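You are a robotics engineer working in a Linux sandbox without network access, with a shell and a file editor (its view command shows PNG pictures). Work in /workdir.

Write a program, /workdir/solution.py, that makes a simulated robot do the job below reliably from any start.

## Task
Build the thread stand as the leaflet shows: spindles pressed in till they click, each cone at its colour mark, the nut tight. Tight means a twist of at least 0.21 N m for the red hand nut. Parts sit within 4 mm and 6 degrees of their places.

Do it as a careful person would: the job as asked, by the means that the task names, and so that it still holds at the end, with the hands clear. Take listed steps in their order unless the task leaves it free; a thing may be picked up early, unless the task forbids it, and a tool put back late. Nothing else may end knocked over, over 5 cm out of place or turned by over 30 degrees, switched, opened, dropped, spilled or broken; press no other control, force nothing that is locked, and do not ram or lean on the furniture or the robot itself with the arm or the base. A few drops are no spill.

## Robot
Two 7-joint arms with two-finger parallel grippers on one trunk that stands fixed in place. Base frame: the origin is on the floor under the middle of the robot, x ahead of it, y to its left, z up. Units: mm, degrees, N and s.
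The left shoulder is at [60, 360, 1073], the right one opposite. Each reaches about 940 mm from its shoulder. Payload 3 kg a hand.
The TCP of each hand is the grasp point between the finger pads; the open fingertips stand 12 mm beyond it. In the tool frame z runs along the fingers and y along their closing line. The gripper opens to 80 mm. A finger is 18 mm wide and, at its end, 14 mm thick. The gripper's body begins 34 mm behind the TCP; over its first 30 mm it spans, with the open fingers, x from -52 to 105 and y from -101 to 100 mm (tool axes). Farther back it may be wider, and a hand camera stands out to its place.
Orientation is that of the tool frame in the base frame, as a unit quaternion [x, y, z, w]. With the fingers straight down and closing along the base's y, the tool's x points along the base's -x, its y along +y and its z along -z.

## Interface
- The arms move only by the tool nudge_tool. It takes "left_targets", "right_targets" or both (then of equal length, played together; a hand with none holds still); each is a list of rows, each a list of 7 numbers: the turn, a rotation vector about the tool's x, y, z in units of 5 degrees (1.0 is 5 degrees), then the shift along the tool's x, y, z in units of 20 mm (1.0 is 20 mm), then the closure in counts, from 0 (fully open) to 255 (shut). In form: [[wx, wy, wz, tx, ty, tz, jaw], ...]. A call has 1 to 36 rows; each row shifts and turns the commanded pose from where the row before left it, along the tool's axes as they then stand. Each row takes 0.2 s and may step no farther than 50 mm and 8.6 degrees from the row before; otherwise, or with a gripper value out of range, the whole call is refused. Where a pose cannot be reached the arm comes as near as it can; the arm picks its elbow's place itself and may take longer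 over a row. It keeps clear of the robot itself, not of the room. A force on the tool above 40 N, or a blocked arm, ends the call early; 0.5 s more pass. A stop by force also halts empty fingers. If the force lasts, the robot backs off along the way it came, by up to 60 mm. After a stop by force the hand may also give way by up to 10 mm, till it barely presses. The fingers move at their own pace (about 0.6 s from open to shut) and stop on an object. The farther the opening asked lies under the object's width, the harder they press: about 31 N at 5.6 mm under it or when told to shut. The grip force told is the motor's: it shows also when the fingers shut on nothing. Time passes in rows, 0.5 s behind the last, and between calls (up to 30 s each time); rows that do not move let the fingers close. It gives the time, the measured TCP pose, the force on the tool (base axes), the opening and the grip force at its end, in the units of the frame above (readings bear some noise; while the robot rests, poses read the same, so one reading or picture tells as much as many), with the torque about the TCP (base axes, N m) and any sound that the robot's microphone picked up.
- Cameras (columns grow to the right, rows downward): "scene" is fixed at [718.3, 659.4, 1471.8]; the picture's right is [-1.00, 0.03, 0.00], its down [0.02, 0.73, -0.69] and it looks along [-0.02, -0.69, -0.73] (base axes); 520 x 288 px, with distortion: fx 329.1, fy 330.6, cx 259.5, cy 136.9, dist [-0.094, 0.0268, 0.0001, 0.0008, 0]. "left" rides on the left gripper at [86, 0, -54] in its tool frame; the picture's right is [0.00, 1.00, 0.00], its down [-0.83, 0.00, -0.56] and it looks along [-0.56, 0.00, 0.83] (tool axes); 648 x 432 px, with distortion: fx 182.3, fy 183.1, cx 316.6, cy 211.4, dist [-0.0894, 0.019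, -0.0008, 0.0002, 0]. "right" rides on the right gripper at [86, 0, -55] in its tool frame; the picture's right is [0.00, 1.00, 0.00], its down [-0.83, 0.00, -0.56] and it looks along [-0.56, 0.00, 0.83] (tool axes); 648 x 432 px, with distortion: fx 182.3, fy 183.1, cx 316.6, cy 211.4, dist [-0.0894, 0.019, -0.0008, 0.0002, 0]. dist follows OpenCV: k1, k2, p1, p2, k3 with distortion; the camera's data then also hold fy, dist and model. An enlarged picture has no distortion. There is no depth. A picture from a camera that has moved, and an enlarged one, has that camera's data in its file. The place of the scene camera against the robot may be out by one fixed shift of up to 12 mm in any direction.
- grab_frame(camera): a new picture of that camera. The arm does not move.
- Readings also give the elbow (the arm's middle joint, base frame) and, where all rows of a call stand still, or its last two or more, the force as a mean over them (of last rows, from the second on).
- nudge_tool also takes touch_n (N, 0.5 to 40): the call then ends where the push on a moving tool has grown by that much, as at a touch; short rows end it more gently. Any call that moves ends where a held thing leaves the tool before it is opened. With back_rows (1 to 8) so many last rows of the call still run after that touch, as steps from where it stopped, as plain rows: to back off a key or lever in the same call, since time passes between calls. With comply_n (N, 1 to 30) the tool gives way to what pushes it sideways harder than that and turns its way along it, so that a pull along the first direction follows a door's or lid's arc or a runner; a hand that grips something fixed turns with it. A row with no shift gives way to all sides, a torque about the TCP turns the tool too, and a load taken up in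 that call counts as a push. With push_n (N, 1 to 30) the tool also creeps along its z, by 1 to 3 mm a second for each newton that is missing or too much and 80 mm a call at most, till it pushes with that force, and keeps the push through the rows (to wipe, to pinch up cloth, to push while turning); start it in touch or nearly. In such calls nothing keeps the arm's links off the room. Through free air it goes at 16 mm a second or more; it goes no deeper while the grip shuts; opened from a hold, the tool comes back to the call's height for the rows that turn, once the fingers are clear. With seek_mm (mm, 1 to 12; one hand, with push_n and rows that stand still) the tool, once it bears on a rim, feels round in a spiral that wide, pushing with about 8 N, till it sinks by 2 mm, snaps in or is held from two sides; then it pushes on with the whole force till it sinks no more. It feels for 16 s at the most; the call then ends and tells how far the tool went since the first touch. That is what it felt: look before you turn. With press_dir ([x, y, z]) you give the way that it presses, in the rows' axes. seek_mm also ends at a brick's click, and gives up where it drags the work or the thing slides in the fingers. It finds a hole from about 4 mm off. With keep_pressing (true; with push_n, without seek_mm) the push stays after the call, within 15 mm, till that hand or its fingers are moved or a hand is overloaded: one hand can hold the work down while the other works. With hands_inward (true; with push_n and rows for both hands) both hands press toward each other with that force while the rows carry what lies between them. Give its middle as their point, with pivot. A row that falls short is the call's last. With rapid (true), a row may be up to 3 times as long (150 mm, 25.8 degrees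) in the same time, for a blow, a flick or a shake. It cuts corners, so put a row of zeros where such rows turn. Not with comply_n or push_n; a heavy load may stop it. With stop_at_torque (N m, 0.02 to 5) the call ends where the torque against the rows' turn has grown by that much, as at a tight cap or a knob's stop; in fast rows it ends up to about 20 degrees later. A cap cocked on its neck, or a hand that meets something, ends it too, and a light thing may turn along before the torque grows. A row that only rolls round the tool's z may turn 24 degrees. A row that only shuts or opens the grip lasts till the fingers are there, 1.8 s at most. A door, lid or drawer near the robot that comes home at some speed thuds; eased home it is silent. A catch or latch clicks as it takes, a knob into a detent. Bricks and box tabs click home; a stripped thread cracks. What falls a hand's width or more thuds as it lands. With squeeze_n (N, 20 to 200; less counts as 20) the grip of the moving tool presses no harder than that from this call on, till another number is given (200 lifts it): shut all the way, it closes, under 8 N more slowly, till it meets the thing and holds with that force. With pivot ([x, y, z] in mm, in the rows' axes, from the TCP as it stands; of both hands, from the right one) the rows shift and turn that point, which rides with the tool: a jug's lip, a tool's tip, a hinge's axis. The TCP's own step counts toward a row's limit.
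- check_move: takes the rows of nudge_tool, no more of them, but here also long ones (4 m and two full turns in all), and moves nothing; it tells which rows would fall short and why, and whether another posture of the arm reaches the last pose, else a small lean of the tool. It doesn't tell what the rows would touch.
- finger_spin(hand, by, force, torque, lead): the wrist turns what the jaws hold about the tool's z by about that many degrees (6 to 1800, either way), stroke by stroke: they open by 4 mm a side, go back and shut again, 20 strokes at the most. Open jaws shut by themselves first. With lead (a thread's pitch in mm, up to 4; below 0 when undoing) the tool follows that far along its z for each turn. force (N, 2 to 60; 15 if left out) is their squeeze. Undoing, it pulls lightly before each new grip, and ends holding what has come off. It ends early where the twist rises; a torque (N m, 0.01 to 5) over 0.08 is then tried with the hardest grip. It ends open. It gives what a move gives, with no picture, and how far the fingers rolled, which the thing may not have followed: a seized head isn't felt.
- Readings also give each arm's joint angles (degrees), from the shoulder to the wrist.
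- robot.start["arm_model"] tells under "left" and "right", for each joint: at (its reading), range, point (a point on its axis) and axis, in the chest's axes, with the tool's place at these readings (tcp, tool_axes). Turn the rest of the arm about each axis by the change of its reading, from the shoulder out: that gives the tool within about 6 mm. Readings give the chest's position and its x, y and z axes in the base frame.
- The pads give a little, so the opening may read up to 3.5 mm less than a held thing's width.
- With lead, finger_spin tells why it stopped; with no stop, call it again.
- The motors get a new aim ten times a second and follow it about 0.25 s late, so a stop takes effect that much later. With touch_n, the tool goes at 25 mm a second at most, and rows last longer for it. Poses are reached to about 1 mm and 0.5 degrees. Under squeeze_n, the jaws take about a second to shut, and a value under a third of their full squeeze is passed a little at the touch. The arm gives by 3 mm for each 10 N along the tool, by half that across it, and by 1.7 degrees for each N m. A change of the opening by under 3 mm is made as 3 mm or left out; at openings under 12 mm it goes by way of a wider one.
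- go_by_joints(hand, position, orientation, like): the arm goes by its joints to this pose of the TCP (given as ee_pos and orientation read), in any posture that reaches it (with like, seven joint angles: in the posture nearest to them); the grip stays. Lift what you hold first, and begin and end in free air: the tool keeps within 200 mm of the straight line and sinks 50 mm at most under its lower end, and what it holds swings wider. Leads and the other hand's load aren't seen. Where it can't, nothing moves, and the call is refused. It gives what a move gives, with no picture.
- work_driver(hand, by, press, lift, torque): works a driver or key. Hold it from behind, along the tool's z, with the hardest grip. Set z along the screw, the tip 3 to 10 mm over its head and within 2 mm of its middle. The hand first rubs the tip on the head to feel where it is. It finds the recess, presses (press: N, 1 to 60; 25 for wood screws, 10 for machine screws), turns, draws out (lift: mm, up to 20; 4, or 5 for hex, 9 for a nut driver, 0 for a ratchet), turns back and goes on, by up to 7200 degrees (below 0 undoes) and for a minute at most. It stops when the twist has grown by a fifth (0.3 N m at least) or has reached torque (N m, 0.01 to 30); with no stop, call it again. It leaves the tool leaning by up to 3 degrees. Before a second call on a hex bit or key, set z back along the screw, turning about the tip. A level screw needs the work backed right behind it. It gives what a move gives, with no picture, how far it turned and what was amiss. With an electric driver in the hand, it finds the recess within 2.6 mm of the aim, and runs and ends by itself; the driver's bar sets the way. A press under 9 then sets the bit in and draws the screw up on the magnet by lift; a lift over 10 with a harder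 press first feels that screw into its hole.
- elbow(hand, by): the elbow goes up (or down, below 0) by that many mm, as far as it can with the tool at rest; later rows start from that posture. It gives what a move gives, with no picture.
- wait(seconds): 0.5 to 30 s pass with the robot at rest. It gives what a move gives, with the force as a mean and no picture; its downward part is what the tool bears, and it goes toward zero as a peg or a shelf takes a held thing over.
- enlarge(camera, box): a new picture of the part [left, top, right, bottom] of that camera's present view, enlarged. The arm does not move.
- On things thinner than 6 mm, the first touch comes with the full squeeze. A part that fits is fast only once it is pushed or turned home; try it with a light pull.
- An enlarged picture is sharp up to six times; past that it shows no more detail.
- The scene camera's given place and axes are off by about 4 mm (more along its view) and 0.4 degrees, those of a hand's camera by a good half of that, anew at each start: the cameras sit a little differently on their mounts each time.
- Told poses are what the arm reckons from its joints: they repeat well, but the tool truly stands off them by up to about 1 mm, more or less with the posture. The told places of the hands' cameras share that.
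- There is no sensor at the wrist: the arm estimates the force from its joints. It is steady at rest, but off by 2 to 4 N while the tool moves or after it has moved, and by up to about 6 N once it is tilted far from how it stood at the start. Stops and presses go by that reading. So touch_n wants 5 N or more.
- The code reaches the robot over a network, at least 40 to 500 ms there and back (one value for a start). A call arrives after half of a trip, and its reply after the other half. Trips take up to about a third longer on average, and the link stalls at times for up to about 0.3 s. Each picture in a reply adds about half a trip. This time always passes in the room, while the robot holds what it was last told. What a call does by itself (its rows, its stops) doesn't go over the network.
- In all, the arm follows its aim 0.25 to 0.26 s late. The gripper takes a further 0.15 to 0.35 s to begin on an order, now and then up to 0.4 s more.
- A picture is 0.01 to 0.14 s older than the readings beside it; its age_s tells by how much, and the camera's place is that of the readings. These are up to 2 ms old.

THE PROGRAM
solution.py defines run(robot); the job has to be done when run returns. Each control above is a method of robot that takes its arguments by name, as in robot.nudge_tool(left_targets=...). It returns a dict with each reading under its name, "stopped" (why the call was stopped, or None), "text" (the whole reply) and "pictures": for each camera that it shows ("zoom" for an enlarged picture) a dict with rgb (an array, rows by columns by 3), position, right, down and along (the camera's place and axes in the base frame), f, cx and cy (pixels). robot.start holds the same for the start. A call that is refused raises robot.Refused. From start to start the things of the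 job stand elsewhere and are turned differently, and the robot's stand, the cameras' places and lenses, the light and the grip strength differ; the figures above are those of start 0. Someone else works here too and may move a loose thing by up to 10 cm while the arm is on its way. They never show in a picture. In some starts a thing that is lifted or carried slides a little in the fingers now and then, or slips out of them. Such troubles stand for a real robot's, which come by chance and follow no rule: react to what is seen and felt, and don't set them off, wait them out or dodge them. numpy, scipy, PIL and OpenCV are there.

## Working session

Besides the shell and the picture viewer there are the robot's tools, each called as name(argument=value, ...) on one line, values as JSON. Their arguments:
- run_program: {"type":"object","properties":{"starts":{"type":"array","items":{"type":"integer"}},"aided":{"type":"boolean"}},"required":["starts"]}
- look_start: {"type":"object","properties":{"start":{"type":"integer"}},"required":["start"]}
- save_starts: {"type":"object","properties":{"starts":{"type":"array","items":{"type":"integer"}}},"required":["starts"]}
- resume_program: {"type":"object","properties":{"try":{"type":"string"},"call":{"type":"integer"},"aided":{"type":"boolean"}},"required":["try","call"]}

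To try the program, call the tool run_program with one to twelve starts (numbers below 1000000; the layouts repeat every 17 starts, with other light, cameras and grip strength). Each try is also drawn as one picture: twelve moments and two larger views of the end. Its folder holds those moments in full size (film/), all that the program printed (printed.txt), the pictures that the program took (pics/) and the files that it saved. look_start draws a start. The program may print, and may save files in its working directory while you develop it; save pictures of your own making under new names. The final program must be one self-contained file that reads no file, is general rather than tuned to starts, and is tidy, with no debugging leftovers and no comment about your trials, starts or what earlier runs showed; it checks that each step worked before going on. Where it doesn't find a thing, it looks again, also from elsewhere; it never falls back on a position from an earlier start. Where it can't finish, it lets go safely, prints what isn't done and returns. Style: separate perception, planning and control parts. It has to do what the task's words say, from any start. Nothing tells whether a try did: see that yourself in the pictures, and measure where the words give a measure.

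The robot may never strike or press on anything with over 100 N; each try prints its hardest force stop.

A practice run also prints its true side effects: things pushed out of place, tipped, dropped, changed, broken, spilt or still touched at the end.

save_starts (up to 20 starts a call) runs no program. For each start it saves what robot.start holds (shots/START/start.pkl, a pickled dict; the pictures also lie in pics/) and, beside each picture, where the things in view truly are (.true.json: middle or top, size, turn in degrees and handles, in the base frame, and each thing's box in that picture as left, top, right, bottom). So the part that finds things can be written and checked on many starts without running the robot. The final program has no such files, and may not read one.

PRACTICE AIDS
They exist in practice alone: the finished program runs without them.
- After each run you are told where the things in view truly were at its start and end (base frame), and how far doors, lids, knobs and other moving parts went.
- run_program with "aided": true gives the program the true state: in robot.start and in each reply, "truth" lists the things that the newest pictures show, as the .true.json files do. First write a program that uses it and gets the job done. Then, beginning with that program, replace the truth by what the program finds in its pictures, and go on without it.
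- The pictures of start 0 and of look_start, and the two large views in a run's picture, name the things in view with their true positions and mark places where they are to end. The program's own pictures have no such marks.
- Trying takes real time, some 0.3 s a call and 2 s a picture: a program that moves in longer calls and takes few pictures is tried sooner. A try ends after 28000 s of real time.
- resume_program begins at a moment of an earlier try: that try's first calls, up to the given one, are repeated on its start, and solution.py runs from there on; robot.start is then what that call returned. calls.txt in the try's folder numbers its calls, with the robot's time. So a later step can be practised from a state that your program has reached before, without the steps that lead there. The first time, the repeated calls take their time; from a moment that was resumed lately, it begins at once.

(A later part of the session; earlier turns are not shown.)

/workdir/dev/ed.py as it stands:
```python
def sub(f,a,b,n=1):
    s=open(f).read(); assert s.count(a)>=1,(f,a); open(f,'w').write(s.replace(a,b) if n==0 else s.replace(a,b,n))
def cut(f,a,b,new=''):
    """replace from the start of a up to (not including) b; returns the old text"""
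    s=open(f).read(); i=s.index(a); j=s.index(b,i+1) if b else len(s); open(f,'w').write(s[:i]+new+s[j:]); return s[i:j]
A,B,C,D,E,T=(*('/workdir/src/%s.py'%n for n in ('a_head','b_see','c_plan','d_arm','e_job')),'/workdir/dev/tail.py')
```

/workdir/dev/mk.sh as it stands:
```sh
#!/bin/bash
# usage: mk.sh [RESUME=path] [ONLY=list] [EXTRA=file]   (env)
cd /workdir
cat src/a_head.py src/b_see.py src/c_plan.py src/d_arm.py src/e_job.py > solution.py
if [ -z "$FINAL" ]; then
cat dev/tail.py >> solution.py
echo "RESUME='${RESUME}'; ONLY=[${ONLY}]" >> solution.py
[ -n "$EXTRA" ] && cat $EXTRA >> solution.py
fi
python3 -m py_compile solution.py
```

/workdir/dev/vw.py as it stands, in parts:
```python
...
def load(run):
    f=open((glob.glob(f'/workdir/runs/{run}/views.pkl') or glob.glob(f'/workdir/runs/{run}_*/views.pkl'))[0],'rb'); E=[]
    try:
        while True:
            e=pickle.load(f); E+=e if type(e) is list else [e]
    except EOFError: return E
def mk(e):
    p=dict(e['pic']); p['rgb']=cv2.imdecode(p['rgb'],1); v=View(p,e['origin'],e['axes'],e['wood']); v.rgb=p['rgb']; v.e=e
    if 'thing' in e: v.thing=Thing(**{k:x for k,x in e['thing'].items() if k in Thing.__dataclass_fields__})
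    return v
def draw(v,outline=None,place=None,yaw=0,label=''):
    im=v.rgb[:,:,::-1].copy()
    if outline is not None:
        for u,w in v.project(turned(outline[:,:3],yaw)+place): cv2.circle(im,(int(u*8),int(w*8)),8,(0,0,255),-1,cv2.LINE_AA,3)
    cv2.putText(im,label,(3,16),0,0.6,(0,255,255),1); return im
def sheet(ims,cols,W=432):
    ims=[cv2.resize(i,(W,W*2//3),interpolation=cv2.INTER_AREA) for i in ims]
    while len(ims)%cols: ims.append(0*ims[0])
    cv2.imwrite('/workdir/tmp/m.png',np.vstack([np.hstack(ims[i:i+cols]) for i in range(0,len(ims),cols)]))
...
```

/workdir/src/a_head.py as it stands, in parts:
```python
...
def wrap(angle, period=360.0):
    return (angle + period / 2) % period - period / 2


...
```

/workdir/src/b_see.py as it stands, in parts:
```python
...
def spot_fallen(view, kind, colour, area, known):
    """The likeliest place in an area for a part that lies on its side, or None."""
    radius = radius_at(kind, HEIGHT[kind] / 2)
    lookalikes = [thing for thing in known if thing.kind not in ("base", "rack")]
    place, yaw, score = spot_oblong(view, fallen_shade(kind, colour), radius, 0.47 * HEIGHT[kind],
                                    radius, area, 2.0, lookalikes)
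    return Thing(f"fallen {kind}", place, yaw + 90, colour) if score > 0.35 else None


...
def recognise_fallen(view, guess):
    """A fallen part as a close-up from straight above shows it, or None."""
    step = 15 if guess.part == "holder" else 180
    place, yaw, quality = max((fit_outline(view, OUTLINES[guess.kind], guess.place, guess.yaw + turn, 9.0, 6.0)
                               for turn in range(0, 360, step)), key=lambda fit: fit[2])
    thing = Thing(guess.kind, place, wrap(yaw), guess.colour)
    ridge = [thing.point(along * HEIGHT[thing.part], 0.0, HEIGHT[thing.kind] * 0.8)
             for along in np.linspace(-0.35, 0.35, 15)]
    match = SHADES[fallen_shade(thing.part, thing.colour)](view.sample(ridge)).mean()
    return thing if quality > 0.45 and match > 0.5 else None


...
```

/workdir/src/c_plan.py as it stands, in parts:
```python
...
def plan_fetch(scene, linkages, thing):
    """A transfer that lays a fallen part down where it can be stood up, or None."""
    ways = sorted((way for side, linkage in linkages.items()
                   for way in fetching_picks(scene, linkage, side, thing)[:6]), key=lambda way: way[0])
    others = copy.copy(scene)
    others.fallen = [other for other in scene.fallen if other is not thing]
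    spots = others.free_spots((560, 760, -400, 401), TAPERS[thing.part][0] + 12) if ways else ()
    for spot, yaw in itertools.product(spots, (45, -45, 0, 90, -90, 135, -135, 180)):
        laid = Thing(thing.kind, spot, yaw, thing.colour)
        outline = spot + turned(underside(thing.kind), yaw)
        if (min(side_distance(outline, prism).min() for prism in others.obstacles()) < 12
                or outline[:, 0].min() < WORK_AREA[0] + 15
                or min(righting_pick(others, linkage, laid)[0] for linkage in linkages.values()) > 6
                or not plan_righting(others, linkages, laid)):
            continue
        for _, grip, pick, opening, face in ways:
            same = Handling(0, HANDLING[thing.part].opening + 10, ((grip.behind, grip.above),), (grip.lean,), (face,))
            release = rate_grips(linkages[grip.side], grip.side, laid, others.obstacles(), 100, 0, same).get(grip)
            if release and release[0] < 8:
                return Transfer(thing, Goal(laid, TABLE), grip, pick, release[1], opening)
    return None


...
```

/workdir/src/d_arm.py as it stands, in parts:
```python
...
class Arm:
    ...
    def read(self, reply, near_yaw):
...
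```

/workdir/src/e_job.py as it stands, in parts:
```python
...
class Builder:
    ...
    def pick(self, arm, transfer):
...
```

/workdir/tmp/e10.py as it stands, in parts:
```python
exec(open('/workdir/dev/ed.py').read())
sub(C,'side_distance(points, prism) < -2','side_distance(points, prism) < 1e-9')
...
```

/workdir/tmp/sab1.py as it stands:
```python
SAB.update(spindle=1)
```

```bash
cd /workdir && cat > tmp/e11.py <<'E'
exec(open('/workdir/dev/ed.py').read())
sub(C,'''    for spot, yaw in itertools.product(spots, (45, -45, 0, 90, -90, 135, -135, 180)):''','''    yaws = sorted(range(-135, 181, 45), key=lambda yaw: abs(wrap(yaw - thing.yaw)))
    for yaw, spot in itertools.product(yaws, spots):''')
sub(C,'if release and release[0] < 8:','if release and release[0] < 8 and abs(release[1][3] - pick[3]) < 200:')
sub(B,'''    step = 15 if guess.part == "holder" else 180
''','''    turns = {"holder": range(0, 360, 15), "spindle": [0]}.get(guess.part, [0, 180])
''')
sub(B,'for turn in range(0, 360, step))','for turn in turns)')
sub(B,'place, yaw + 90, colour) if score','place, wrap(yaw + 90, 180), colour) if score')
E
python3 tmp/e11.py && ONLY=0,1,2,3 EXTRA=tmp/sab1.py dev/mk.sh
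```

```text
(no output)
```

run_program(starts=[2,5,7,10,11,14], aided=true)

```text
start 2: the program ran to its end; ended at 389 s after 196 calls; force stops 0; side effects: none; picture: runs/023_start2/film.png
truly, at the start (base frame, mm): stand base middle [777.0, 11.0, 762.0], turned -84.0 degrees; black cone plate middle [576.0, -209.0, 745.0], turned -101.0 degrees; cone holder middle [666.0, 103.0, 757.0], turned -100.0 degrees; red thread cone middle [603.0, 319.0, 794.0], turned -85.0 degrees; black cone plate middle [617.0, -327.0, 745.0], turned -99.0 degrees; cone holder middle [635.0, 45.0, 757.0], turned -87.0 degrees; white thread cone middle [791.0, 232.0, 794.0], turned -103.0 degrees; black cone plate middle [732.0, -203.0, 745.0], turned -94.0 degrees; cone holder middle [652.0, -40.0, 757.0], turned -65.0 degrees; blue thread cone middle [716.0, 315.0, 794.0], turned -104.0 degrees; black cone plate middle [750.0, -298.0, 745.0], turned -72.0 degrees; cone holder middle [638.0, -103.0, 757.0], turned -80.0 degrees; yellow thread cone middle [694.0, 225.0, 794.0], turned -92.0 degrees; square mast middle [875.0, -238.0, 851.0], turned -99.0 degrees; thread guide bar middle [574.0, 8.0, 746.0], turned -95.0 degrees; spindle middle [868.0, -283.0, 795.0], turned -99.0 degrees
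truly, at the end (base frame, mm): stand base middle [777.0, 11.0, 762.0], turned -84.0 degrees; black cone plate middle [576.0, -209.0, 745.0], turned -101.0 degrees; cone holder middle [666.0, 103.0, 757.0], turned -100.0 degrees; red thread cone middle [603.0, 319.0, 794.0], turned -85.0 degrees; black cone plate middle [617.0, -327.0, 745.0], turned -99.0 degrees; cone holder middle [635.0, 45.0, 757.0], turned -87.0 degrees; white thread cone middle [791.0, 232.0, 794.0], turned -103.0 degrees; black cone plate middle [732.0, -203.0, 745.0], turned -94.0 degrees; cone holder middle [652.0, -40.0, 757.0], turned -65.0 degrees; blue thread cone middle [716.0, 315.0, 794.0], turned -104.0 degrees; black cone plate middle [750.0, -298.0, 745.0], turned -72.0 degrees; cone holder middle [638.0, -103.0, 757.0], turned -80.0 degrees; yellow thread cone middle [694.0, 225.0, 794.0], turned -92.0 degrees; square mast middle [875.0, -238.0, 851.0], turned -99.0 degrees; thread guide bar middle [574.0, 8.0, 746.0], turned -95.0 degrees; spindle middle [799.0, -111.0, 806.0], turned -91.0 degrees

start 5: the program ran to its end; ended at 379 s after 188 calls; force stops 0; side effects: none; picture: runs/023_start5/film.png
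truly, at the start (base frame, mm): stand base middle [779.0, 26.0, 762.0], turned -89.0 degrees; black cone plate middle [591.0, -207.0, 745.0], turned -108.0 degrees; cone holder middle [637.0, 85.0, 757.0], turned -98.0 degrees; red thread cone middle [712.0, 317.0, 794.0], turned -122.0 degrees; black cone plate middle [611.0, -326.0, 745.0], turned -71.0 degrees; cone holder middle [660.0, 24.0, 757.0], turned -96.0 degrees; white thread cone middle [843.0, 251.0, 794.0], turned -101.0 degrees; black cone plate middle [708.0, -222.0, 745.0], turned -94.0 degrees; cone holder middle [655.0, -45.0, 757.0], turned -83.0 degrees; blue thread cone middle [924.0, 318.0, 794.0], turned -71.0 degrees; black cone plate middle [770.0, -322.0, 745.0], turned -98.0 degrees; cone holder middle [623.0, -127.0, 757.0], turned -105.0 degrees; yellow thread cone middle [697.0, 235.0, 794.0], turned -94.0 degrees; square mast middle [850.0, -264.0, 851.0], turned -83.0 degrees; thread guide bar middle [559.0, 27.0, 746.0], turned -94.0 degrees; spindle middle [855.0, -308.0, 795.0], turned -83.0 degrees
truly, at the end (base frame, mm): stand base middle [779.0, 26.0, 762.0], turned -89.0 degrees; black cone plate middle [591.0, -207.0, 745.0], turned -108.0 degrees; cone holder middle [637.0, 85.0, 757.0], turned -98.0 degrees; red thread cone middle [712.0, 317.0, 794.0], turned -122.0 degrees; black cone plate middle [611.0, -326.0, 745.0], turned -71.0 degrees; cone holder middle [660.0, 24.0, 757.0], turned -96.0 degrees; white thread cone middle [843.0, 251.0, 794.0], turned -101.0 degrees; black cone plate middle [708.0, -222.0, 745.0], turned -94.0 degrees; cone holder middle [655.0, -45.0, 757.0], turned -83.0 degrees; blue thread cone middle [924.0, 318.0, 794.0], turned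 -71.0 degrees; black cone plate middle [770.0, -322.0, 745.0], turned -98.0 degrees; cone holder middle [623.0, -127.0, 757.0], turned -105.0 degrees; yellow thread cone middle [697.0, 235.0, 794.0], turned -94.0 degrees; square mast middle [850.0, -264.0, 851.0], turned -83.0 degrees; thread guide bar middle [559.0, 27.0, 746.0], turned -94.0 degrees; spindle middle [788.0, -26.0, 806.0], turned -76.0 degrees
LOST the spindle could not be fitted
station, colour).thing.name} could not be fitted")
<run_path>.Lost: the spindle could not be fitted

start 7: the program ran to its end; ended at 3472 s after 1369 calls; force stops 0; side effects: none; picture: runs/023_start7/film.png
truly, at the start (base frame, mm): stand base middle [770.0, 7.0, 762.0], turned -93.0 degrees; black cone plate middle [648.0, -182.0, 745.0], turned -124.0 degrees; cone holder middle [644.0, 85.0, 757.0], turned -82.0 degrees; red thread cone middle [728.0, 332.0, 794.0], turned -107.0 degrees; black cone plate middle [591.0, -278.0, 745.0], turned -75.0 degrees; cone holder middle [640.0, 16.0, 757.0], turned -80.0 degrees; white thread cone middle [892.0, 150.0, 794.0], turned -98.0 degrees; black cone plate middle [730.0, -210.0, 745.0], turned -90.0 degrees; cone holder middle [621.0, -39.0, 757.0], turned -86.0 degrees; blue thread cone middle [814.0, 313.0, 794.0], turned -62.0 degrees; black cone plate middle [708.0, -302.0, 745.0], turned -74.0 degrees; cone holder middle [670.0, -102.0, 757.0], turned -88.0 degrees; yellow thread cone middle [789.0, 223.0, 794.0], turned -85.0 degrees; square mast middle [808.0, -246.0, 851.0], turned -83.0 degrees; thread guide bar middle [569.0, -57.0, 746.0], turned -86.0 degrees; spindle middle [813.0, -290.0, 795.0], turned -83.0 degrees
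truly, at the end (base frame, mm): stand base middle [770.0, 7.0, 762.0], turned -93.0 degrees; black cone plate middle [648.0, -182.0, 745.0], turned -124.0 degrees; cone holder middle [644.0, 85.0, 757.0], turned -82.0 degrees; red thread cone middle [728.0, 332.0, 794.0], turned -107.0 degrees; black cone plate middle [591.0, -278.0, 745.0], turned -75.0 degrees; cone holder middle [640.0, 16.0, 757.0], turned -80.0 degrees; white thread cone middle [892.0, 150.0, 794.0], turned -98.0 degrees; black cone plate middle [730.0, -210.0, 745.0], turned -90.0 degrees; cone holder middle [621.0, -39.0, 757.0], turned -86.0 degrees; blue thread cone middle [814.0, 313.0, 794.0], turned -62.0 degrees; black cone plate middle [707.0, -302.0, 745.0], turned -74.0 degrees; cone holder middle [670.0, -102.0, 757.0], turned -88.0 degrees; yellow thread cone middle [789.0, 223.0, 794.0], turned -85.0 degrees; square mast middle [817.0, -236.0, 852.0], turned -83.0 degrees; thread guide bar middle [569.0, -57.0, 746.0], turned -86.0 degrees; spindle middle [776.0, -45.0, 806.0], turned -120.0 degrees
LOST the spindle could not be fitted
station, colour).thing.name} could not be fitted")
<run_path>.Lost: the spindle could not be fitted

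start 10: the program ran to its end; ended at 481 s after 233 calls; force stops 0; side effects: none; picture: runs/023_start10/film.png
truly, at the start (base frame, mm): stand base middle [772.0, 19.0, 762.0], turned -90.0 degrees; black cone plate middle [622.0, -193.0, 745.0], turned -88.0 degrees; cone holder middle [648.0, 110.0, 757.0], turned -94.0 degrees; red thread cone middle [708.0, 324.0, 794.0], turned -99.0 degrees; black cone plate middle [619.0, -320.0, 745.0], turned -101.0 degrees; cone holder middle [641.0, 51.0, 757.0], turned -95.0 degrees; white thread cone middle [942.0, 197.0, 794.0], turned -115.0 degrees; black cone plate middle [759.0, -199.0, 745.0], turned -101.0 degrees; cone holder middle [661.0, -39.0, 757.0], turned -113.0 degrees; blue thread cone middle [801.0, 372.0, 794.0], turned -103.0 degrees; black cone plate middle [758.0, -345.0, 745.0], turned -116.0 degrees; cone holder middle [680.0, -122.0, 757.0], turned -93.0 degrees; yellow thread cone middle [695.0, 236.0, 794.0], turned -93.0 degrees; square mast middle [859.0, -214.0, 851.0], turned -91.0 degrees; thread guide bar middle [582.0, 26.0, 746.0], turned -88.0 degrees; spindle middle [858.0, -259.0, 795.0], turned -91.0 degrees
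truly, at the end (base frame, mm): stand base middle [772.0, 19.0, 762.0], turned -90.0 degrees; black cone plate middle [622.0, -193.0, 745.0], turned -88.0 degrees; cone holder middle [648.0, 110.0, 757.0], turned -94.0 degrees; red thread cone middle [708.0, 324.0, 794.0], turned -99.0 degrees; black cone plate middle [619.0, -320.0, 745.0], turned -101.0 degrees; cone holder middle [641.0, 51.0, 757.0], turned -95.0 degrees; white thread cone middle [942.0, 197.0, 794.0], turned -115.0 degrees; black cone plate middle [759.0, -199.0, 745.0], turned -101.0 degrees; cone holder middle [661.0, -39.0, 757.0], turned -113.0 degrees; blue thread cone middle [801.0, 372.0, 794.0], turned -103.0 degrees; black cone plate middle [758.0, -345.0, 745.0], turned -116.0 degrees; cone holder middle [680.0, -122.0, 757.0], turned -93.0 degrees; yellow thread cone middle [695.0, 236.0, 794.0], turned -93.0 degrees; square mast middle [859.0, -214.0, 851.0], turned -91.0 degrees; thread guide bar middle [582.0, 26.0, 746.0], turned -88.0 degrees; spindle middle [780.0, -33.0, 806.0], turned -76.0 degrees
LOST the spindle could not be fitted
station, colour).thing.name} could not be fitted")
<run_path>.Lost: the spindle could not be fitted

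start 11: the program ran to its end; ended at 437 s after 209 calls; force stops 0; side effects: none; picture: runs/023_start11/film.png
truly, at the start (base frame, mm): stand base middle [802.0, 17.0, 762.0], turned -89.0 degrees; black cone plate middle [645.0, -199.0, 745.0], turned -74.0 degrees; cone holder middle [675.0, 122.0, 757.0], turned -84.0 degrees; red thread cone middle [646.0, 316.0, 794.0], turned -114.0 degrees; black cone plate middle [598.0, -295.0, 745.0], turned -93.0 degrees; cone holder middle [688.0, 59.0, 757.0], turned -111.0 degrees; white thread cone middle [799.0, 250.0, 794.0], turned -86.0 degrees; black cone plate middle [748.0, -214.0, 745.0], turned -92.0 degrees; cone holder middle [705.0, -35.0, 757.0], turned -104.0 degrees; blue thread cone middle [750.0, 364.0, 794.0], turned -86.0 degrees; black cone plate middle [721.0, -341.0, 745.0], turned -87.0 degrees; cone holder middle [691.0, -100.0, 757.0], turned -91.0 degrees; yellow thread cone middle [693.0, 192.0, 794.0], turned -83.0 degrees; square mast middle [831.0, -198.0, 851.0], turned -75.0 degrees; thread guide bar middle [587.0, -5.0, 746.0], turned -98.0 degrees; spindle middle [842.0, -241.0, 795.0], turned -75.0 degrees
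truly, at the end (base frame, mm): stand base middle [802.0, 17.0, 762.0], turned -89.0 degrees; black cone plate middle [645.0, -199.0, 745.0], turned -74.0 degrees; cone holder middle [675.0, 122.0, 757.0], turned -84.0 degrees; red thread cone middle [646.0, 316.0, 794.0], turned -114.0 degrees; black cone plate middle [598.0, -295.0, 745.0], turned -93.0 degrees; cone holder middle [688.0, 59.0, 757.0], turned -111.0 degrees; white thread cone middle [799.0, 250.0, 794.0], turned -86.0 degrees; black cone plate middle [748.0, -214.0, 745.0], turned -92.0 degrees; cone holder middle [705.0, -35.0, 757.0], turned -104.0 degrees; blue thread cone middle [750.0, 364.0, 794.0], turned -86.0 degrees; black cone plate middle [721.0, -341.0, 745.0], turned -87.0 degrees; cone holder middle [691.0, -100.0, 757.0], turned -91.0 degrees; yellow thread cone middle [693.0, 192.0, 794.0], turned -83.0 degrees; square mast middle [831.0, -198.0, 851.0], turned -75.0 degrees; thread guide bar middle [587.0, -5.0, 746.0], turned -98.0 degrees; spindle middle [811.0, -35.0, 806.0], turned -74.0 degrees
LOST the spindle could not be fitted
station, colour).thing.name} could not be fitted")
<run_path>.Lost: the spindle could not be fitted

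start 14: the program ran to its end; ended at 434 s after 186 calls; force stops 0; side effects: none; picture: runs/023_start14/film.png
truly, at the start (base frame, mm): stand base middle [793.0, 6.0, 762.0], turned -102.0 degrees; black cone plate middle [650.0, -215.0, 745.0], turned -82.0 degrees; cone holder middle [622.0, 119.0, 757.0], turned -107.0 degrees; red thread cone middle [581.0, 308.0, 794.0], turned -101.0 degrees; black cone plate middle [634.0, -303.0, 745.0], turned -99.0 degrees; cone holder middle [632.0, 52.0, 757.0], turned -82.0 degrees; white thread cone middle [791.0, 246.0, 794.0], turned -113.0 degrees; black cone plate middle [730.0, -210.0, 745.0], turned -90.0 degrees; cone holder middle [672.0, -34.0, 757.0], turned -85.0 degrees; blue thread cone middle [701.0, 354.0, 794.0], turned -90.0 degrees; black cone plate middle [731.0, -339.0, 745.0], turned -86.0 degrees; cone holder middle [660.0, -90.0, 757.0], turned -72.0 degrees; yellow thread cone middle [705.0, 223.0, 794.0], turned -78.0 degrees; square mast middle [893.0, -218.0, 851.0], turned -112.0 degrees; thread guide bar middle [565.0, -35.0, 746.0], turned -92.0 degrees; spindle middle [876.0, -260.0, 795.0], turned -112.0 degrees
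truly, at the end (base frame, mm): stand base middle [793.0, 6.0, 762.0], turned -102.0 degrees; black cone plate middle [650.0, -215.0, 745.0], turned -82.0 degrees; cone holder middle [622.0, 119.0, 757.0], turned -107.0 degrees; red thread cone middle [581.0, 308.0, 794.0], turned -101.0 degrees; black cone plate middle [634.0, -303.0, 745.0], turned -99.0 degrees; cone holder middle [632.0, 52.0, 757.0], turned -82.0 degrees; white thread cone middle [791.0, 246.0, 794.0], turned -113.0 degrees; black cone plate middle [730.0, -210.0, 745.0], turned -90.0 degrees; cone holder middle [672.0, -34.0, 757.0], turned -85.0 degrees; blue thread cone middle [701.0, 354.0, 794.0], turned -90.0 degrees; black cone plate middle [731.0, -339.0, 745.0], turned -86.0 degrees; cone holder middle [660.0, -90.0, 757.0], turned -72.0 degrees; yellow thread cone middle [705.0, 223.0, 794.0], turned -78.0 degrees; square mast middle [893.0, -218.0, 851.0], turned -112.0 degrees; thread guide bar middle [565.0, -35.0, 746.0], turned -92.0 degrees; spindle middle [775.0, -117.0, 806.0], turned -100.0 degrees
```

```bash
cd /workdir && python3 dev/dg.py 023 | grep -v "heard: thud\|dropped\|d None q 0.[1234]" | sed -E 's/np.float64\(([-0-9]+)[.0-9]*\)/\1/g' | cut -c1-200 | uniq | head -90
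```

```text
## 023_start2 END 196 388.6 real 297 cpu 41
  spindle,124 NOTE sabotage [797.8 -148.5 935.8 16.1 9.5]
  spindle,124 NOTE fallen 15 fallen spindle [883. -134.7 747.] 10 q 0.72 True []
  spindle,124 NOTE fallen 17 fallen spindle [883. -134.8 747.] 10 q 0.72 True []
  spindle,124 NOTE take fallen spindle Grip(side='right', lean=30, behind=25, above=16.0) [858.3 -139. 766.8 -10.2 30.] -> fallen spindle [625. -170. 756. 0. 30.] 35
  spindle,124 NOTE fallen 19 fallen spindle [651.5 -169.8 740.] 0 q 0.67 True []
  spindle,124 NOTE take fallen spindle Grip(side='right', lean=66, behind=0, above=72.0) [673.5 -169.9 756. -0.2 -24.] -> spindle [779.1 63.4 835. -13.2 66.] 24
## 023_start5 END 188 375.2 real 304 cpu 59
  spindle,124 NOTE sabotage [776.3 61. 1047.1 32.3 25.]
  spindle,124 NOTE fallen 15 fallen spindle [962.2 3.5 740.] 58 q 0.68 True []
  spindle,124 NOTE fallen 17 fallen spindle [962.2 3.6 740.] 58 q 0.68 True []
  spindle,52 NOTE fallen 24 fallen spindle [962.3 3.5 740.] 58 q 0.67 True []
  spindle,-52 NOTE fallen 31 fallen spindle [962.1 3.7 740.] 58 q 0.66 True []
  spindle,-124 NOTE fallen 38 fallen spindle [962.6 3.5 740.] 58 q 0.67 True []
  spindle,-124 !! Trying again: no spindle is to be had.
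  spindle,-124 NOTE fallen 40 fallen spindle [962.3 3.3 740.] 58 q 0.67 True []
  spindle,-124 !! Trying again: no spindle is to be had.
  spindle,-124 NOTE fallen 42 fallen spindle [962.2 3.4 740.] 58 q 0.67 True []
  spindle,-124 !! Trying again: no spindle is to be had.
  spindle,-124 NOTE fallen 44 fallen spindle [962.4 3.4 740.] 58 q 0.68 True []
  spindle,-124 !! Trying again: no spindle is to be had.
  spindle,-124 NOTE fallen 46 fallen spindle [962.2 3.3 740.] 58 q 0.67 True []
  spindle,-124 !! Trying again: no spindle is to be had.
  spindle,-124 NOTE fallen 48 fallen spindle [962.3 3.4 740.] 58 q 0.68 True []
  spindle,-124 !! Trying again: no spindle is to be had.
  spindle,-124 NOTE fallen 50 fallen spindle [962.3 3.4 740.] 58 q 0.67 True []
  spindle,-124 !! Trying again: no spindle is to be had.
  spindle,-124 NOTE fallen 52 fallen spindle [962.3 3.4 740.] 58 q 0.67 True []
  spindle,-124 !! Trying again: no spindle is to be had.
  spindle,-124 NOTE fallen 54 fallen spindle [962.4 3.4 740.] 58 q 0.67 True []
  spindle,-124 !! Trying again: no spindle is to be had.
  spindle,-124 NOTE fallen 56 fallen spindle [962.3 3.4 740.] 58 q 0.66 True []
  spindle,-124 !! Trying again: no spindle is to be had.
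  spindle,-124 NOTE fallen 58 fallen spindle [962.3 3.6 740.] 58 q 0.67 True []
  spindle,-124 !! Trying again: no spindle is to be had.
  spindle,-124 NOTE fallen 60 fallen spindle [962.2 3.6 740.] 58 q 0.67 True []
  spindle,-124 !! Trying again: no spindle is to be had.
  spindle,-124 !! LOST the spindle could not be fitted
## 023_start7 END 1369 3469.3 real 2487 cpu 1040
  spindle,124 NOTE sabotage [807.7 -251.5 1058.4 -20.3 15.2]
  spindle,124 NOTE fallen 15 fallen spindle [730. 34. 752.] -90 q 0.42 False []
  spindle,124 NOTE fallen 18 fallen spindle [730. 35.9 752.] -90 q 0.39 False []
  spindle,124 RECOVER [('square mast', [818, -244, 852], -83, 6)]
  spindle,-124 NOTE fallen 46 fallen spindle [730. 34. 752.] -90 q 0.42 False []
  spindle,-124 NOTE fallen 52 fallen spindle [730. -8. 752.] -81 q 0.41 False []
  spindle,-124 NOTE fallen 55 fallen spindle [730. 39.2 752.] -90 q 0.39 False []
  spindle,-124 !! Trying again: no spindle is to be had.
  spindle,-124 NOTE fallen 62 fallen spindle [730. 33.7 752.] -90 q 0.42 False []
  spindle,-124 NOTE fallen 68 fallen spindle [730. -8. 752.] -81 q 0.41 False []
  spindle,-124 NOTE fallen 71 fallen spindle [730. 38.6 752.] -90 q 0.39 False []
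  spindle,-124 RECOVER [('square mast', [817, -236, 852], -83, 8)]
  spindle,-124 NOTE fallen 78 fallen spindle [730. 34. 752.] -90 q 0.42 False []
  spindle,-124 NOTE fallen 84 fallen spindle [728. -4. 752.] -81 q 0.42 False []
  spindle,-124 NOTE fallen 88 fallen spindle [730. 39.7 752.] -90 q 0.39 False []
  spindle,-124 !! Trying again: no spindle is to be had.
  spindle,-124 NOTE fallen 94 fallen spindle [730. 33.7 752.] -90 q 0.42 False []
  spindle,-124 NOTE fallen 100 fallen spindle [728. -2. 752.] -81 q 0.41 False []
  spindle,-124 NOTE fallen 104 fallen spindle [730. 42. 752.] -90 q 0.38 False []
  spindle,-124 RECOVER [('square mast', [817, -236, 852], -83, 8)]
  spindle,-124 NOTE fallen 110 fallen spindle [730. 33.9 752.] -90 q 0.42 False []
  spindle,-124 NOTE fallen 116 fallen spindle [728. -4. 752.] -81 q 0.41 False []
  spindle,-124 NOTE fallen 119 fallen spindle [730. 43. 752.] -90 q 0.38 False []
  spindle,-124 NOTE fallen 122 fallen spindle [730. 39.5 752.] -90 q 0.40 False []
  spindle,-124 !! Trying again: no spindle is to be had.
  spindle,-124 NOTE fallen 128 fallen spindle [730. 35. 752.] -90 q 0.40 False []
  spindle,-124 NOTE fallen 134 fallen spindle [728. -4. 752.] -81 q 0.41 False []
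  spindle,-124 NOTE fallen 138 fallen spindle [730. 38.5 752.] -90 q 0.39 False []
  spindle,-124 RECOVER [('square mast', [817, -236, 852], -83, 8)]
  spindle,-124 NOTE fallen 144 fallen spindle [730. 33.6 752.] -90 q 0.43 False []
  spindle,-124 NOTE fallen 150 fallen spindle [728. -4. 752.] -81 q 0.41 False []
  spindle,-124 NOTE fallen 153 fallen spindle [730. 42.7 752.] -90 q 0.39 False []
  spindle,-124 NOTE fallen 156 fallen spindle [730. 40.3 752.] -90 q 0.39 False []
  spindle,-124 !! Trying again: no spindle is to be had.
  spindle,-124 NOTE fallen 162 fallen spindle [730. 33.5 752.] -90 q 0.42 False []
  spindle,-124 NOTE fallen 168 fallen spindle [730. -8. 752.] -81 q 0.41 False []
  spindle,-124 NOTE fallen 172 fallen spindle [730. 40. 752.] -90 q 0.39 False []
  spindle,-124 RECOVER [('square mast', [817, -236, 852], -83, 8)]
  spindle,-124 NOTE fallen 178 fallen spindle [730. 33.5 752.] -90 q 0.39 False []
  spindle,-124 NOTE fallen 184 fallen spindle [730. -8. 752.] -81 q 0.41 False []
  spindle,-124 NOTE fallen 187 fallen spindle [730. 42.6 752.] -90 q 0.38 False []
  spindle,-124 NOTE fallen 190 fallen spindle [730. 39.5 752.] -90 q 0.39 False []
  spindle,-124 !! Trying again: no spindle is to be had.
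  spindle,-124 NOTE fallen 196 fallen spindle [730. 35.2 752.] -90 q 0.40 False []
  spindle,-124 NOTE fallen 202 fallen spindle [730. -10. 752.] -81 q 0.40 False []
  spindle,-124 NOTE fallen 205 fallen spindle [730. 39.2 752.] -90 q 0.39 False []
  spindle,-124 RECOVER [('square mast', [817, -236, 852], -83, 8)]
  spindle,-124 NOTE fallen 212 fallen spindle [730. 33.4 752.] -90 q 0.42 False []
  spindle,-124 NOTE fallen 218 fallen spindle [728. -4. 752.] -81 q 0.41 False []
  spindle,-124 NOTE fallen 221 fallen spindle [730. 33.3 752.] -90 q 0.43 False []
  spindle,-124 NOTE fallen 224 fallen spindle [730. 39.1 752.] -90 q 0.39 False []
```

```bash
cd /workdir && python3 dev/dg.py 023_start10 023_start11 023_start14 | grep -v "heard: thud\|dropped\|d None q 0.[1234]\|to be had" | sed -E 's/np.float64\(([-0-9]+)[.0-9]*\)/\1/g' | awk '/^##/{n=0} n++<8' | cut -c1-200; cat > tmp/v1.py <<'E'
import sys; a=sys.argv[1:]; sys.argv=['x']
exec(open('/workdir/dev/vw.py').read())
ims=[]
for x in a:
    r,i=x.split(':'); v=mk(load(r)[int(i)])
    if v.dist is not None: v.rgb=v.rgb[40:340,100:550]
    ims.append(draw(v,label=x))
sheet(ims,3 if len(a)>4 else 2,int(os.environ.get('W',480)))
E
python3 tmp/v1.py 023_start7:11 023_start7:12 023_start5:14 023_start10:14 023_start11:14 023_start2:19
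```

```text
## 023_start10 END 233 476.5 real 382 cpu 96
  spindle,124 NOTE sabotage [789. -38.2 932. 24.1 15.]
  spindle,124 NOTE fallen 15 fallen spindle [803.2 -21.4 752.] 72 q 0.64 True []
  spindle,124 NOTE fallen 17 fallen spindle [803.4 -21.4 752.] 72 q 0.64 True []
  spindle,124 NOTE take fallen spindle Grip(side='right', lean=15, behind=-25, above=16.0) [795.8 -45.2 768. -55.8 15.] -> fallen spindle [560. -275. 756. -90. 15.] 57
  spindle,124 !! Trying again: the fingers did not close on the fallen spindle.
  spindle,124 63 r [700. -480. 1050. -20. 20.] e [94.4 434.8 -20.1 -35.8 -5.] g 57.1 q62,-5 ['right hand out of reach, approached as far as the arm can: row 8 (row 8: the arm is stretched; short by 21
  spindle,124 !! Trying again: the hand was stopped on its way.
## 023_start11 END 209 432.8 real 337 cpu 81
  spindle,124 NOTE sabotage [811.6 -18. 1058.3 26.2 24.9]
  spindle,124 NOTE fallen 15 fallen spindle [894.1 -66.6 746.8] 31 q 0.68 True []
  spindle,124 NOTE fallen 17 fallen spindle [894.4 -66.7 746.8] 32 q 0.67 True []
  spindle,124 NOTE take fallen spindle Grip(side='right', lean=30, behind=25, above=16.0) [873.1 -79.8 766.5 -6.5 30.] -> fallen spindle [605. -400. 756. 0. 30.] 45
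  spindle,124 !! Trying again: the fingers did not close on the fallen spindle.
  spindle,124 NOTE fallen 20 fallen spindle [762. 43.3 752.] -90 q 0.43 False []
  spindle,124 NOTE fallen 23 fallen spindle [886.8 -103.2 748.4] -6 q 0.74 True []
## 023_start14 END 186 433.1 real 303 cpu 39
  spindle,124 NOTE sabotage [822.1 -104. 935.9 3.2 25.2]
  spindle,124 NOTE fallen 15 fallen spindle [873.6 -73.7 746.8] -34 q 0.72 True []
  spindle,124 NOTE fallen 17 fallen spindle [873.3 -73.9 746.8] -34 q 0.71 True []
  spindle,124 NOTE take fallen spindle Grip(side='right', lean=30, behind=25, above=16.0) [852.6 -59.9 766.5 -14. 30.] -> fallen spindle [582.3 -382.3 756. -45. 30.] 35
  spindle,124 NOTE fallen 19 fallen spindle [602.2 -399.9 740.] -45 q 0.70 True []
  spindle,124 NOTE posture right [15.2, 4.6, -3, 116.8, -8.7, 34.4, -161.3] [0.5 -0.1 -0.4 -0.3 0.1]
  spindle,124 NOTE take fallen spindle Grip(side='right', lean=66, behind=0, above=72.0) [617.7 -415.4 756. -45. -24.] -> spindle [790.4 -46.4 835. -26.8 66.] 24
```

View /workdir/tmp/m.png

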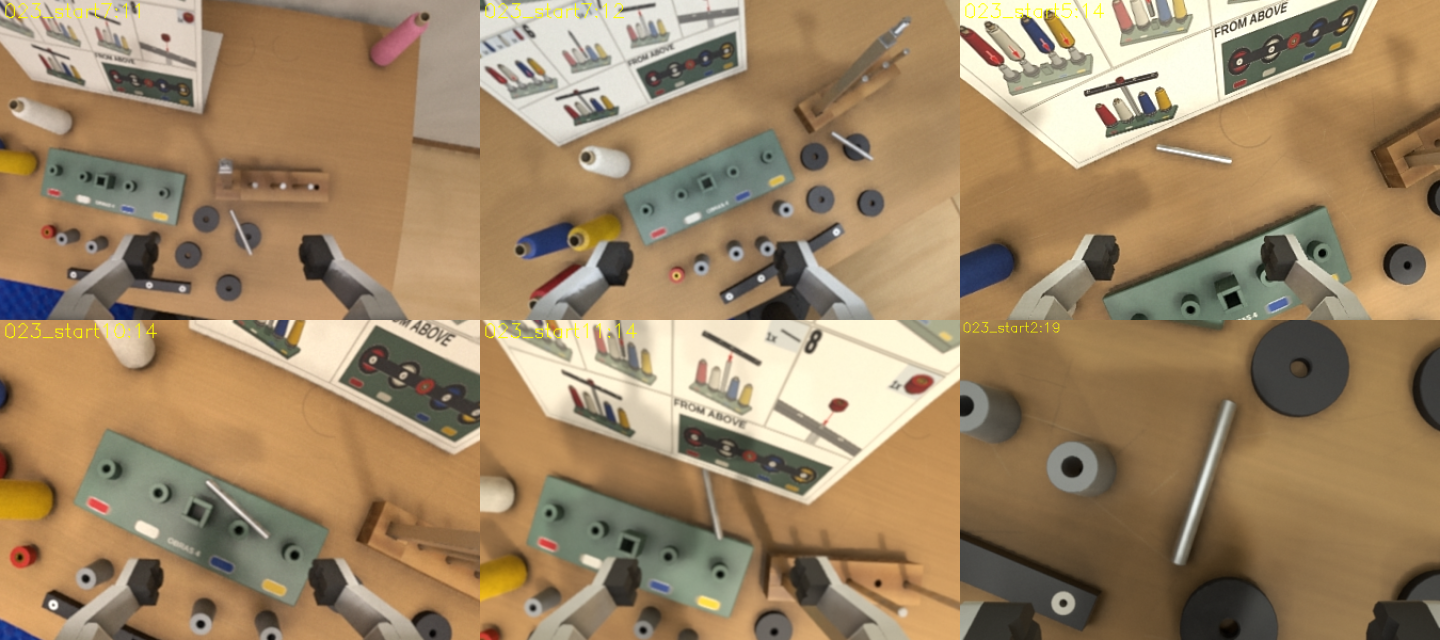

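```bash
cd /workdir && for s in 10 11; do f=runs/023_start$s/log.txt; n=$(grep -n "NOTE take" $f | head -1 | cut -d: -f1); sed -n "$((n+2)),$((n+14))p" $f | sed -E "s/  +/ /g; s/\[ /[/g; s/ \]/]/g; s/\(right hand\)//; s/; cmd.*//" | cut -c1-190; echo; done; python3 dev/dg.py 023_start10 023_start11 | grep -v "heard: thud\|dropped\|d None q 0.[1234]\|to be had" | sed -E 's/np.float64\(([-0-9]+)[.0-9]*\)/\1/g' | awk '/^##/{n=0} n++>=8 && n<15' | cut -c1-200
```

```text
 55 r [795.8 -45.2 784.7 -55.8 15.] e [-0.1 -0.3 -0.7 -0.1 -0.1] F [-0.4 -0.2 1.5] T 0.03 g 57.4 q72,-5 
 56 r [795.8 -45.2 784.7 -55.8 15.] e [0. -0.1 -0.2 -0.1 -0.1] F [-0.3 -0.3 1.3] T 0.03 g 57.4 q72,-5 
 57 r [795.8 -45.2 758. -55.8 15.] e [0.9 -0. 12.3 -0.1 -0.1] F [2.6 2.1 2.3] T -0.03 g 57.4 q75,-5 touch ["stopped in row 7 : touch
 58 r [795.8 -45.2 758. -55.8 15.] e [0.6 0.3 12.3 -0.1 -0.1] F [2.1 1.9 0.3] T -0.09 g 57.4 q74,-5 touch ["stopped in row 4 : touch
 59 r [795.8 -45.2 771.1 -55.8 15.] e [0.8 0.1 0.4 -0. -0.] F [1.8 0.8 -0.8] T -0.04 g 57.4 q74,-5 
 60 r grip 0.0 20.2 [798.8 -47.3 772.2 -57. 15.1] F [9. -0.3 1.5] T -0.68 
 61 r grip 57.28164183430286 57.1 [799.2 -47.5 772.5 -57. 15.] F [-0.3 0.1 0.1] T 0.05 
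 62 r [795.8 -45.2 802.5 -55.8 15.] e [-0.1 0.5 -0.5 -0.1 -0.] F [0.9 -0.1 0.7] T -0.05 g 57.1 q70,-4 
!! Trying again: the fingers did not close on the fallen spindle.
 63 r [700. -480. 1050. -20. 20.] e [94.4 434.8 -20.1 -35.8 -5.] F [1.2 0.8 1.2] T 0.05 g 57.1 q62,-5 ['right hand out of reach, approached as far as the arm can: row 8 (row 8: the arm is st
!! Trying again: the hand was stopped on its way.
 64 r [700. -480. 1050. -20. 20.] e [92.5 433.9 -11.4 -35.8 -5.] F [1.2 3.4 2.1] T 0.08 g 57.1 q62,-5 ['right hand out of reach, approached as far as the arm can: row 2 (row 2: the arm is st
!! Trying again: the hand was stopped on its way.

 55 r [873.1 -79.8 913.7 -6.5 30.] e [0.1 0.2 -0.2 0.1 -0.] F [-0.1 -1.1 -1.9] T 0.13 g 44.6 q59,10 
 56 r [873.1 -79.8 913.7 -6.5 30.] e [0.1 0.2 0. 0.1 -0.] F [-0.4 -1.1 -1.5] T 0.14 g 44.6 q59,10 
 57 r [873.1 -79.8 756.5 -6.5 30.] e [-0.1 -0.3 -1.3 0.2 -0.1] F [-1.4 -0.5 1.] T 0.41 g 44.6 q80,7 touch 
 58 r [873.1 -79.8 756. -6.5 30.] e [0. -0.3 -0.9 0.3 0.] F [-1.8 -0.6 2.7] T 0.39 g 44.6 q80,7 
 59 r grip 0.0 0.0 [872.4 -79.8 755.2 -6.5 29.8] F [-3.1 -0.6 2.6] T 0.21 
 60 r grip 44.7533234278467 44.6 [872.6 -79.8 755.6 -6.5 29.9] F [1.5 0. 0.9] T 0.33 
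 61 r [873.1 -79.8 785.6 -6.5 30.] e [-0.4 -0.4 -1.4 -0. -0.1] F [-1.5 0. -3.3] T 0.0 g 44.9 q74,7 
!! Trying again: the fingers did not close on the fallen spindle.
 62 r [700. -480. 1050. -20. 20.] e [-1. -0.2 -1.1 0.3 0.2] F [-2.4 -0.9 -2.6] T 0.19 g 44.9 q10,11 
 63 l [690. 230. 1010. 0. 25.] e [0.4 0. -0.6 -0. -0.] F [0.5 -1.2 0.9] T -0.08 g 80.0 q12,16 
 64 l grip 80.0 80.0 [690.4 230. 1009.4 -0. 25.] F [0.4 -1.3 0.8] T -0.07 
 survey 18 s3 p4 h4 c4 m1 b1 n1
 66 l [726.6 55.5 905. -24.6 35.] e [0.3 0.1 -0.5 -0.1 -0.2] F [1.3 -0.4 0.3] T -0.16 g 80.0 q36,10 

  spindle,124 64 r [700. -480. 1050. -20. 20.] e [92.5 433.9 -11.4 -35.8 -5.] g 57.1 q62,-5 ['right hand out of reach, approached as far as the arm can: row 2 (row 2: the arm is stretched; short by 11
  spindle,124 !! Trying again: the hand was stopped on its way.
  spindle,124 NOTE fallen 20 fallen spindle [801.5 -11.7 752.] -89 q 0.65 True []
  spindle,124 NOTE fallen 22 fallen spindle [801.7 -12.3 752.] -89 q 0.63 True []
  spindle,124 NOTE take fallen spindle Grip(side='right', lean=15, behind=-25, above=16.0) [802.2 -37.3 768. -37. 15.] -> fallen spindle [560. -425. 756. -90. 15.] 57
  spindle,124 84 r grip 0.0 0.0 [804.9 -37.9 773.2 -37.1 15.1] ['stopped in row 1 : the held thing left the tool
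  spindle,124 NOTE fallen 25 fallen spindle [887.2 -103.1 747.5] -7 q 0.73 True []
  spindle,52 NOTE fallen 32 fallen spindle [887.1 -103.3 748.] -7 q 0.73 True []
  spindle,-52 NOTE fallen 39 fallen spindle [887.3 -103.1 747.5] -6 q 0.73 True []
  spindle,-124 NOTE fallen 46 fallen spindle [887.3 -103.1 748.4] -6 q 0.73 True []
  spindle,-124 NOTE fallen 48 fallen spindle [887.2 -103.1 748.4] -6 q 0.73 True []
  spindle,-124 NOTE fallen 50 fallen spindle [887.2 -103.1 748.] -6 q 0.73 True []
```

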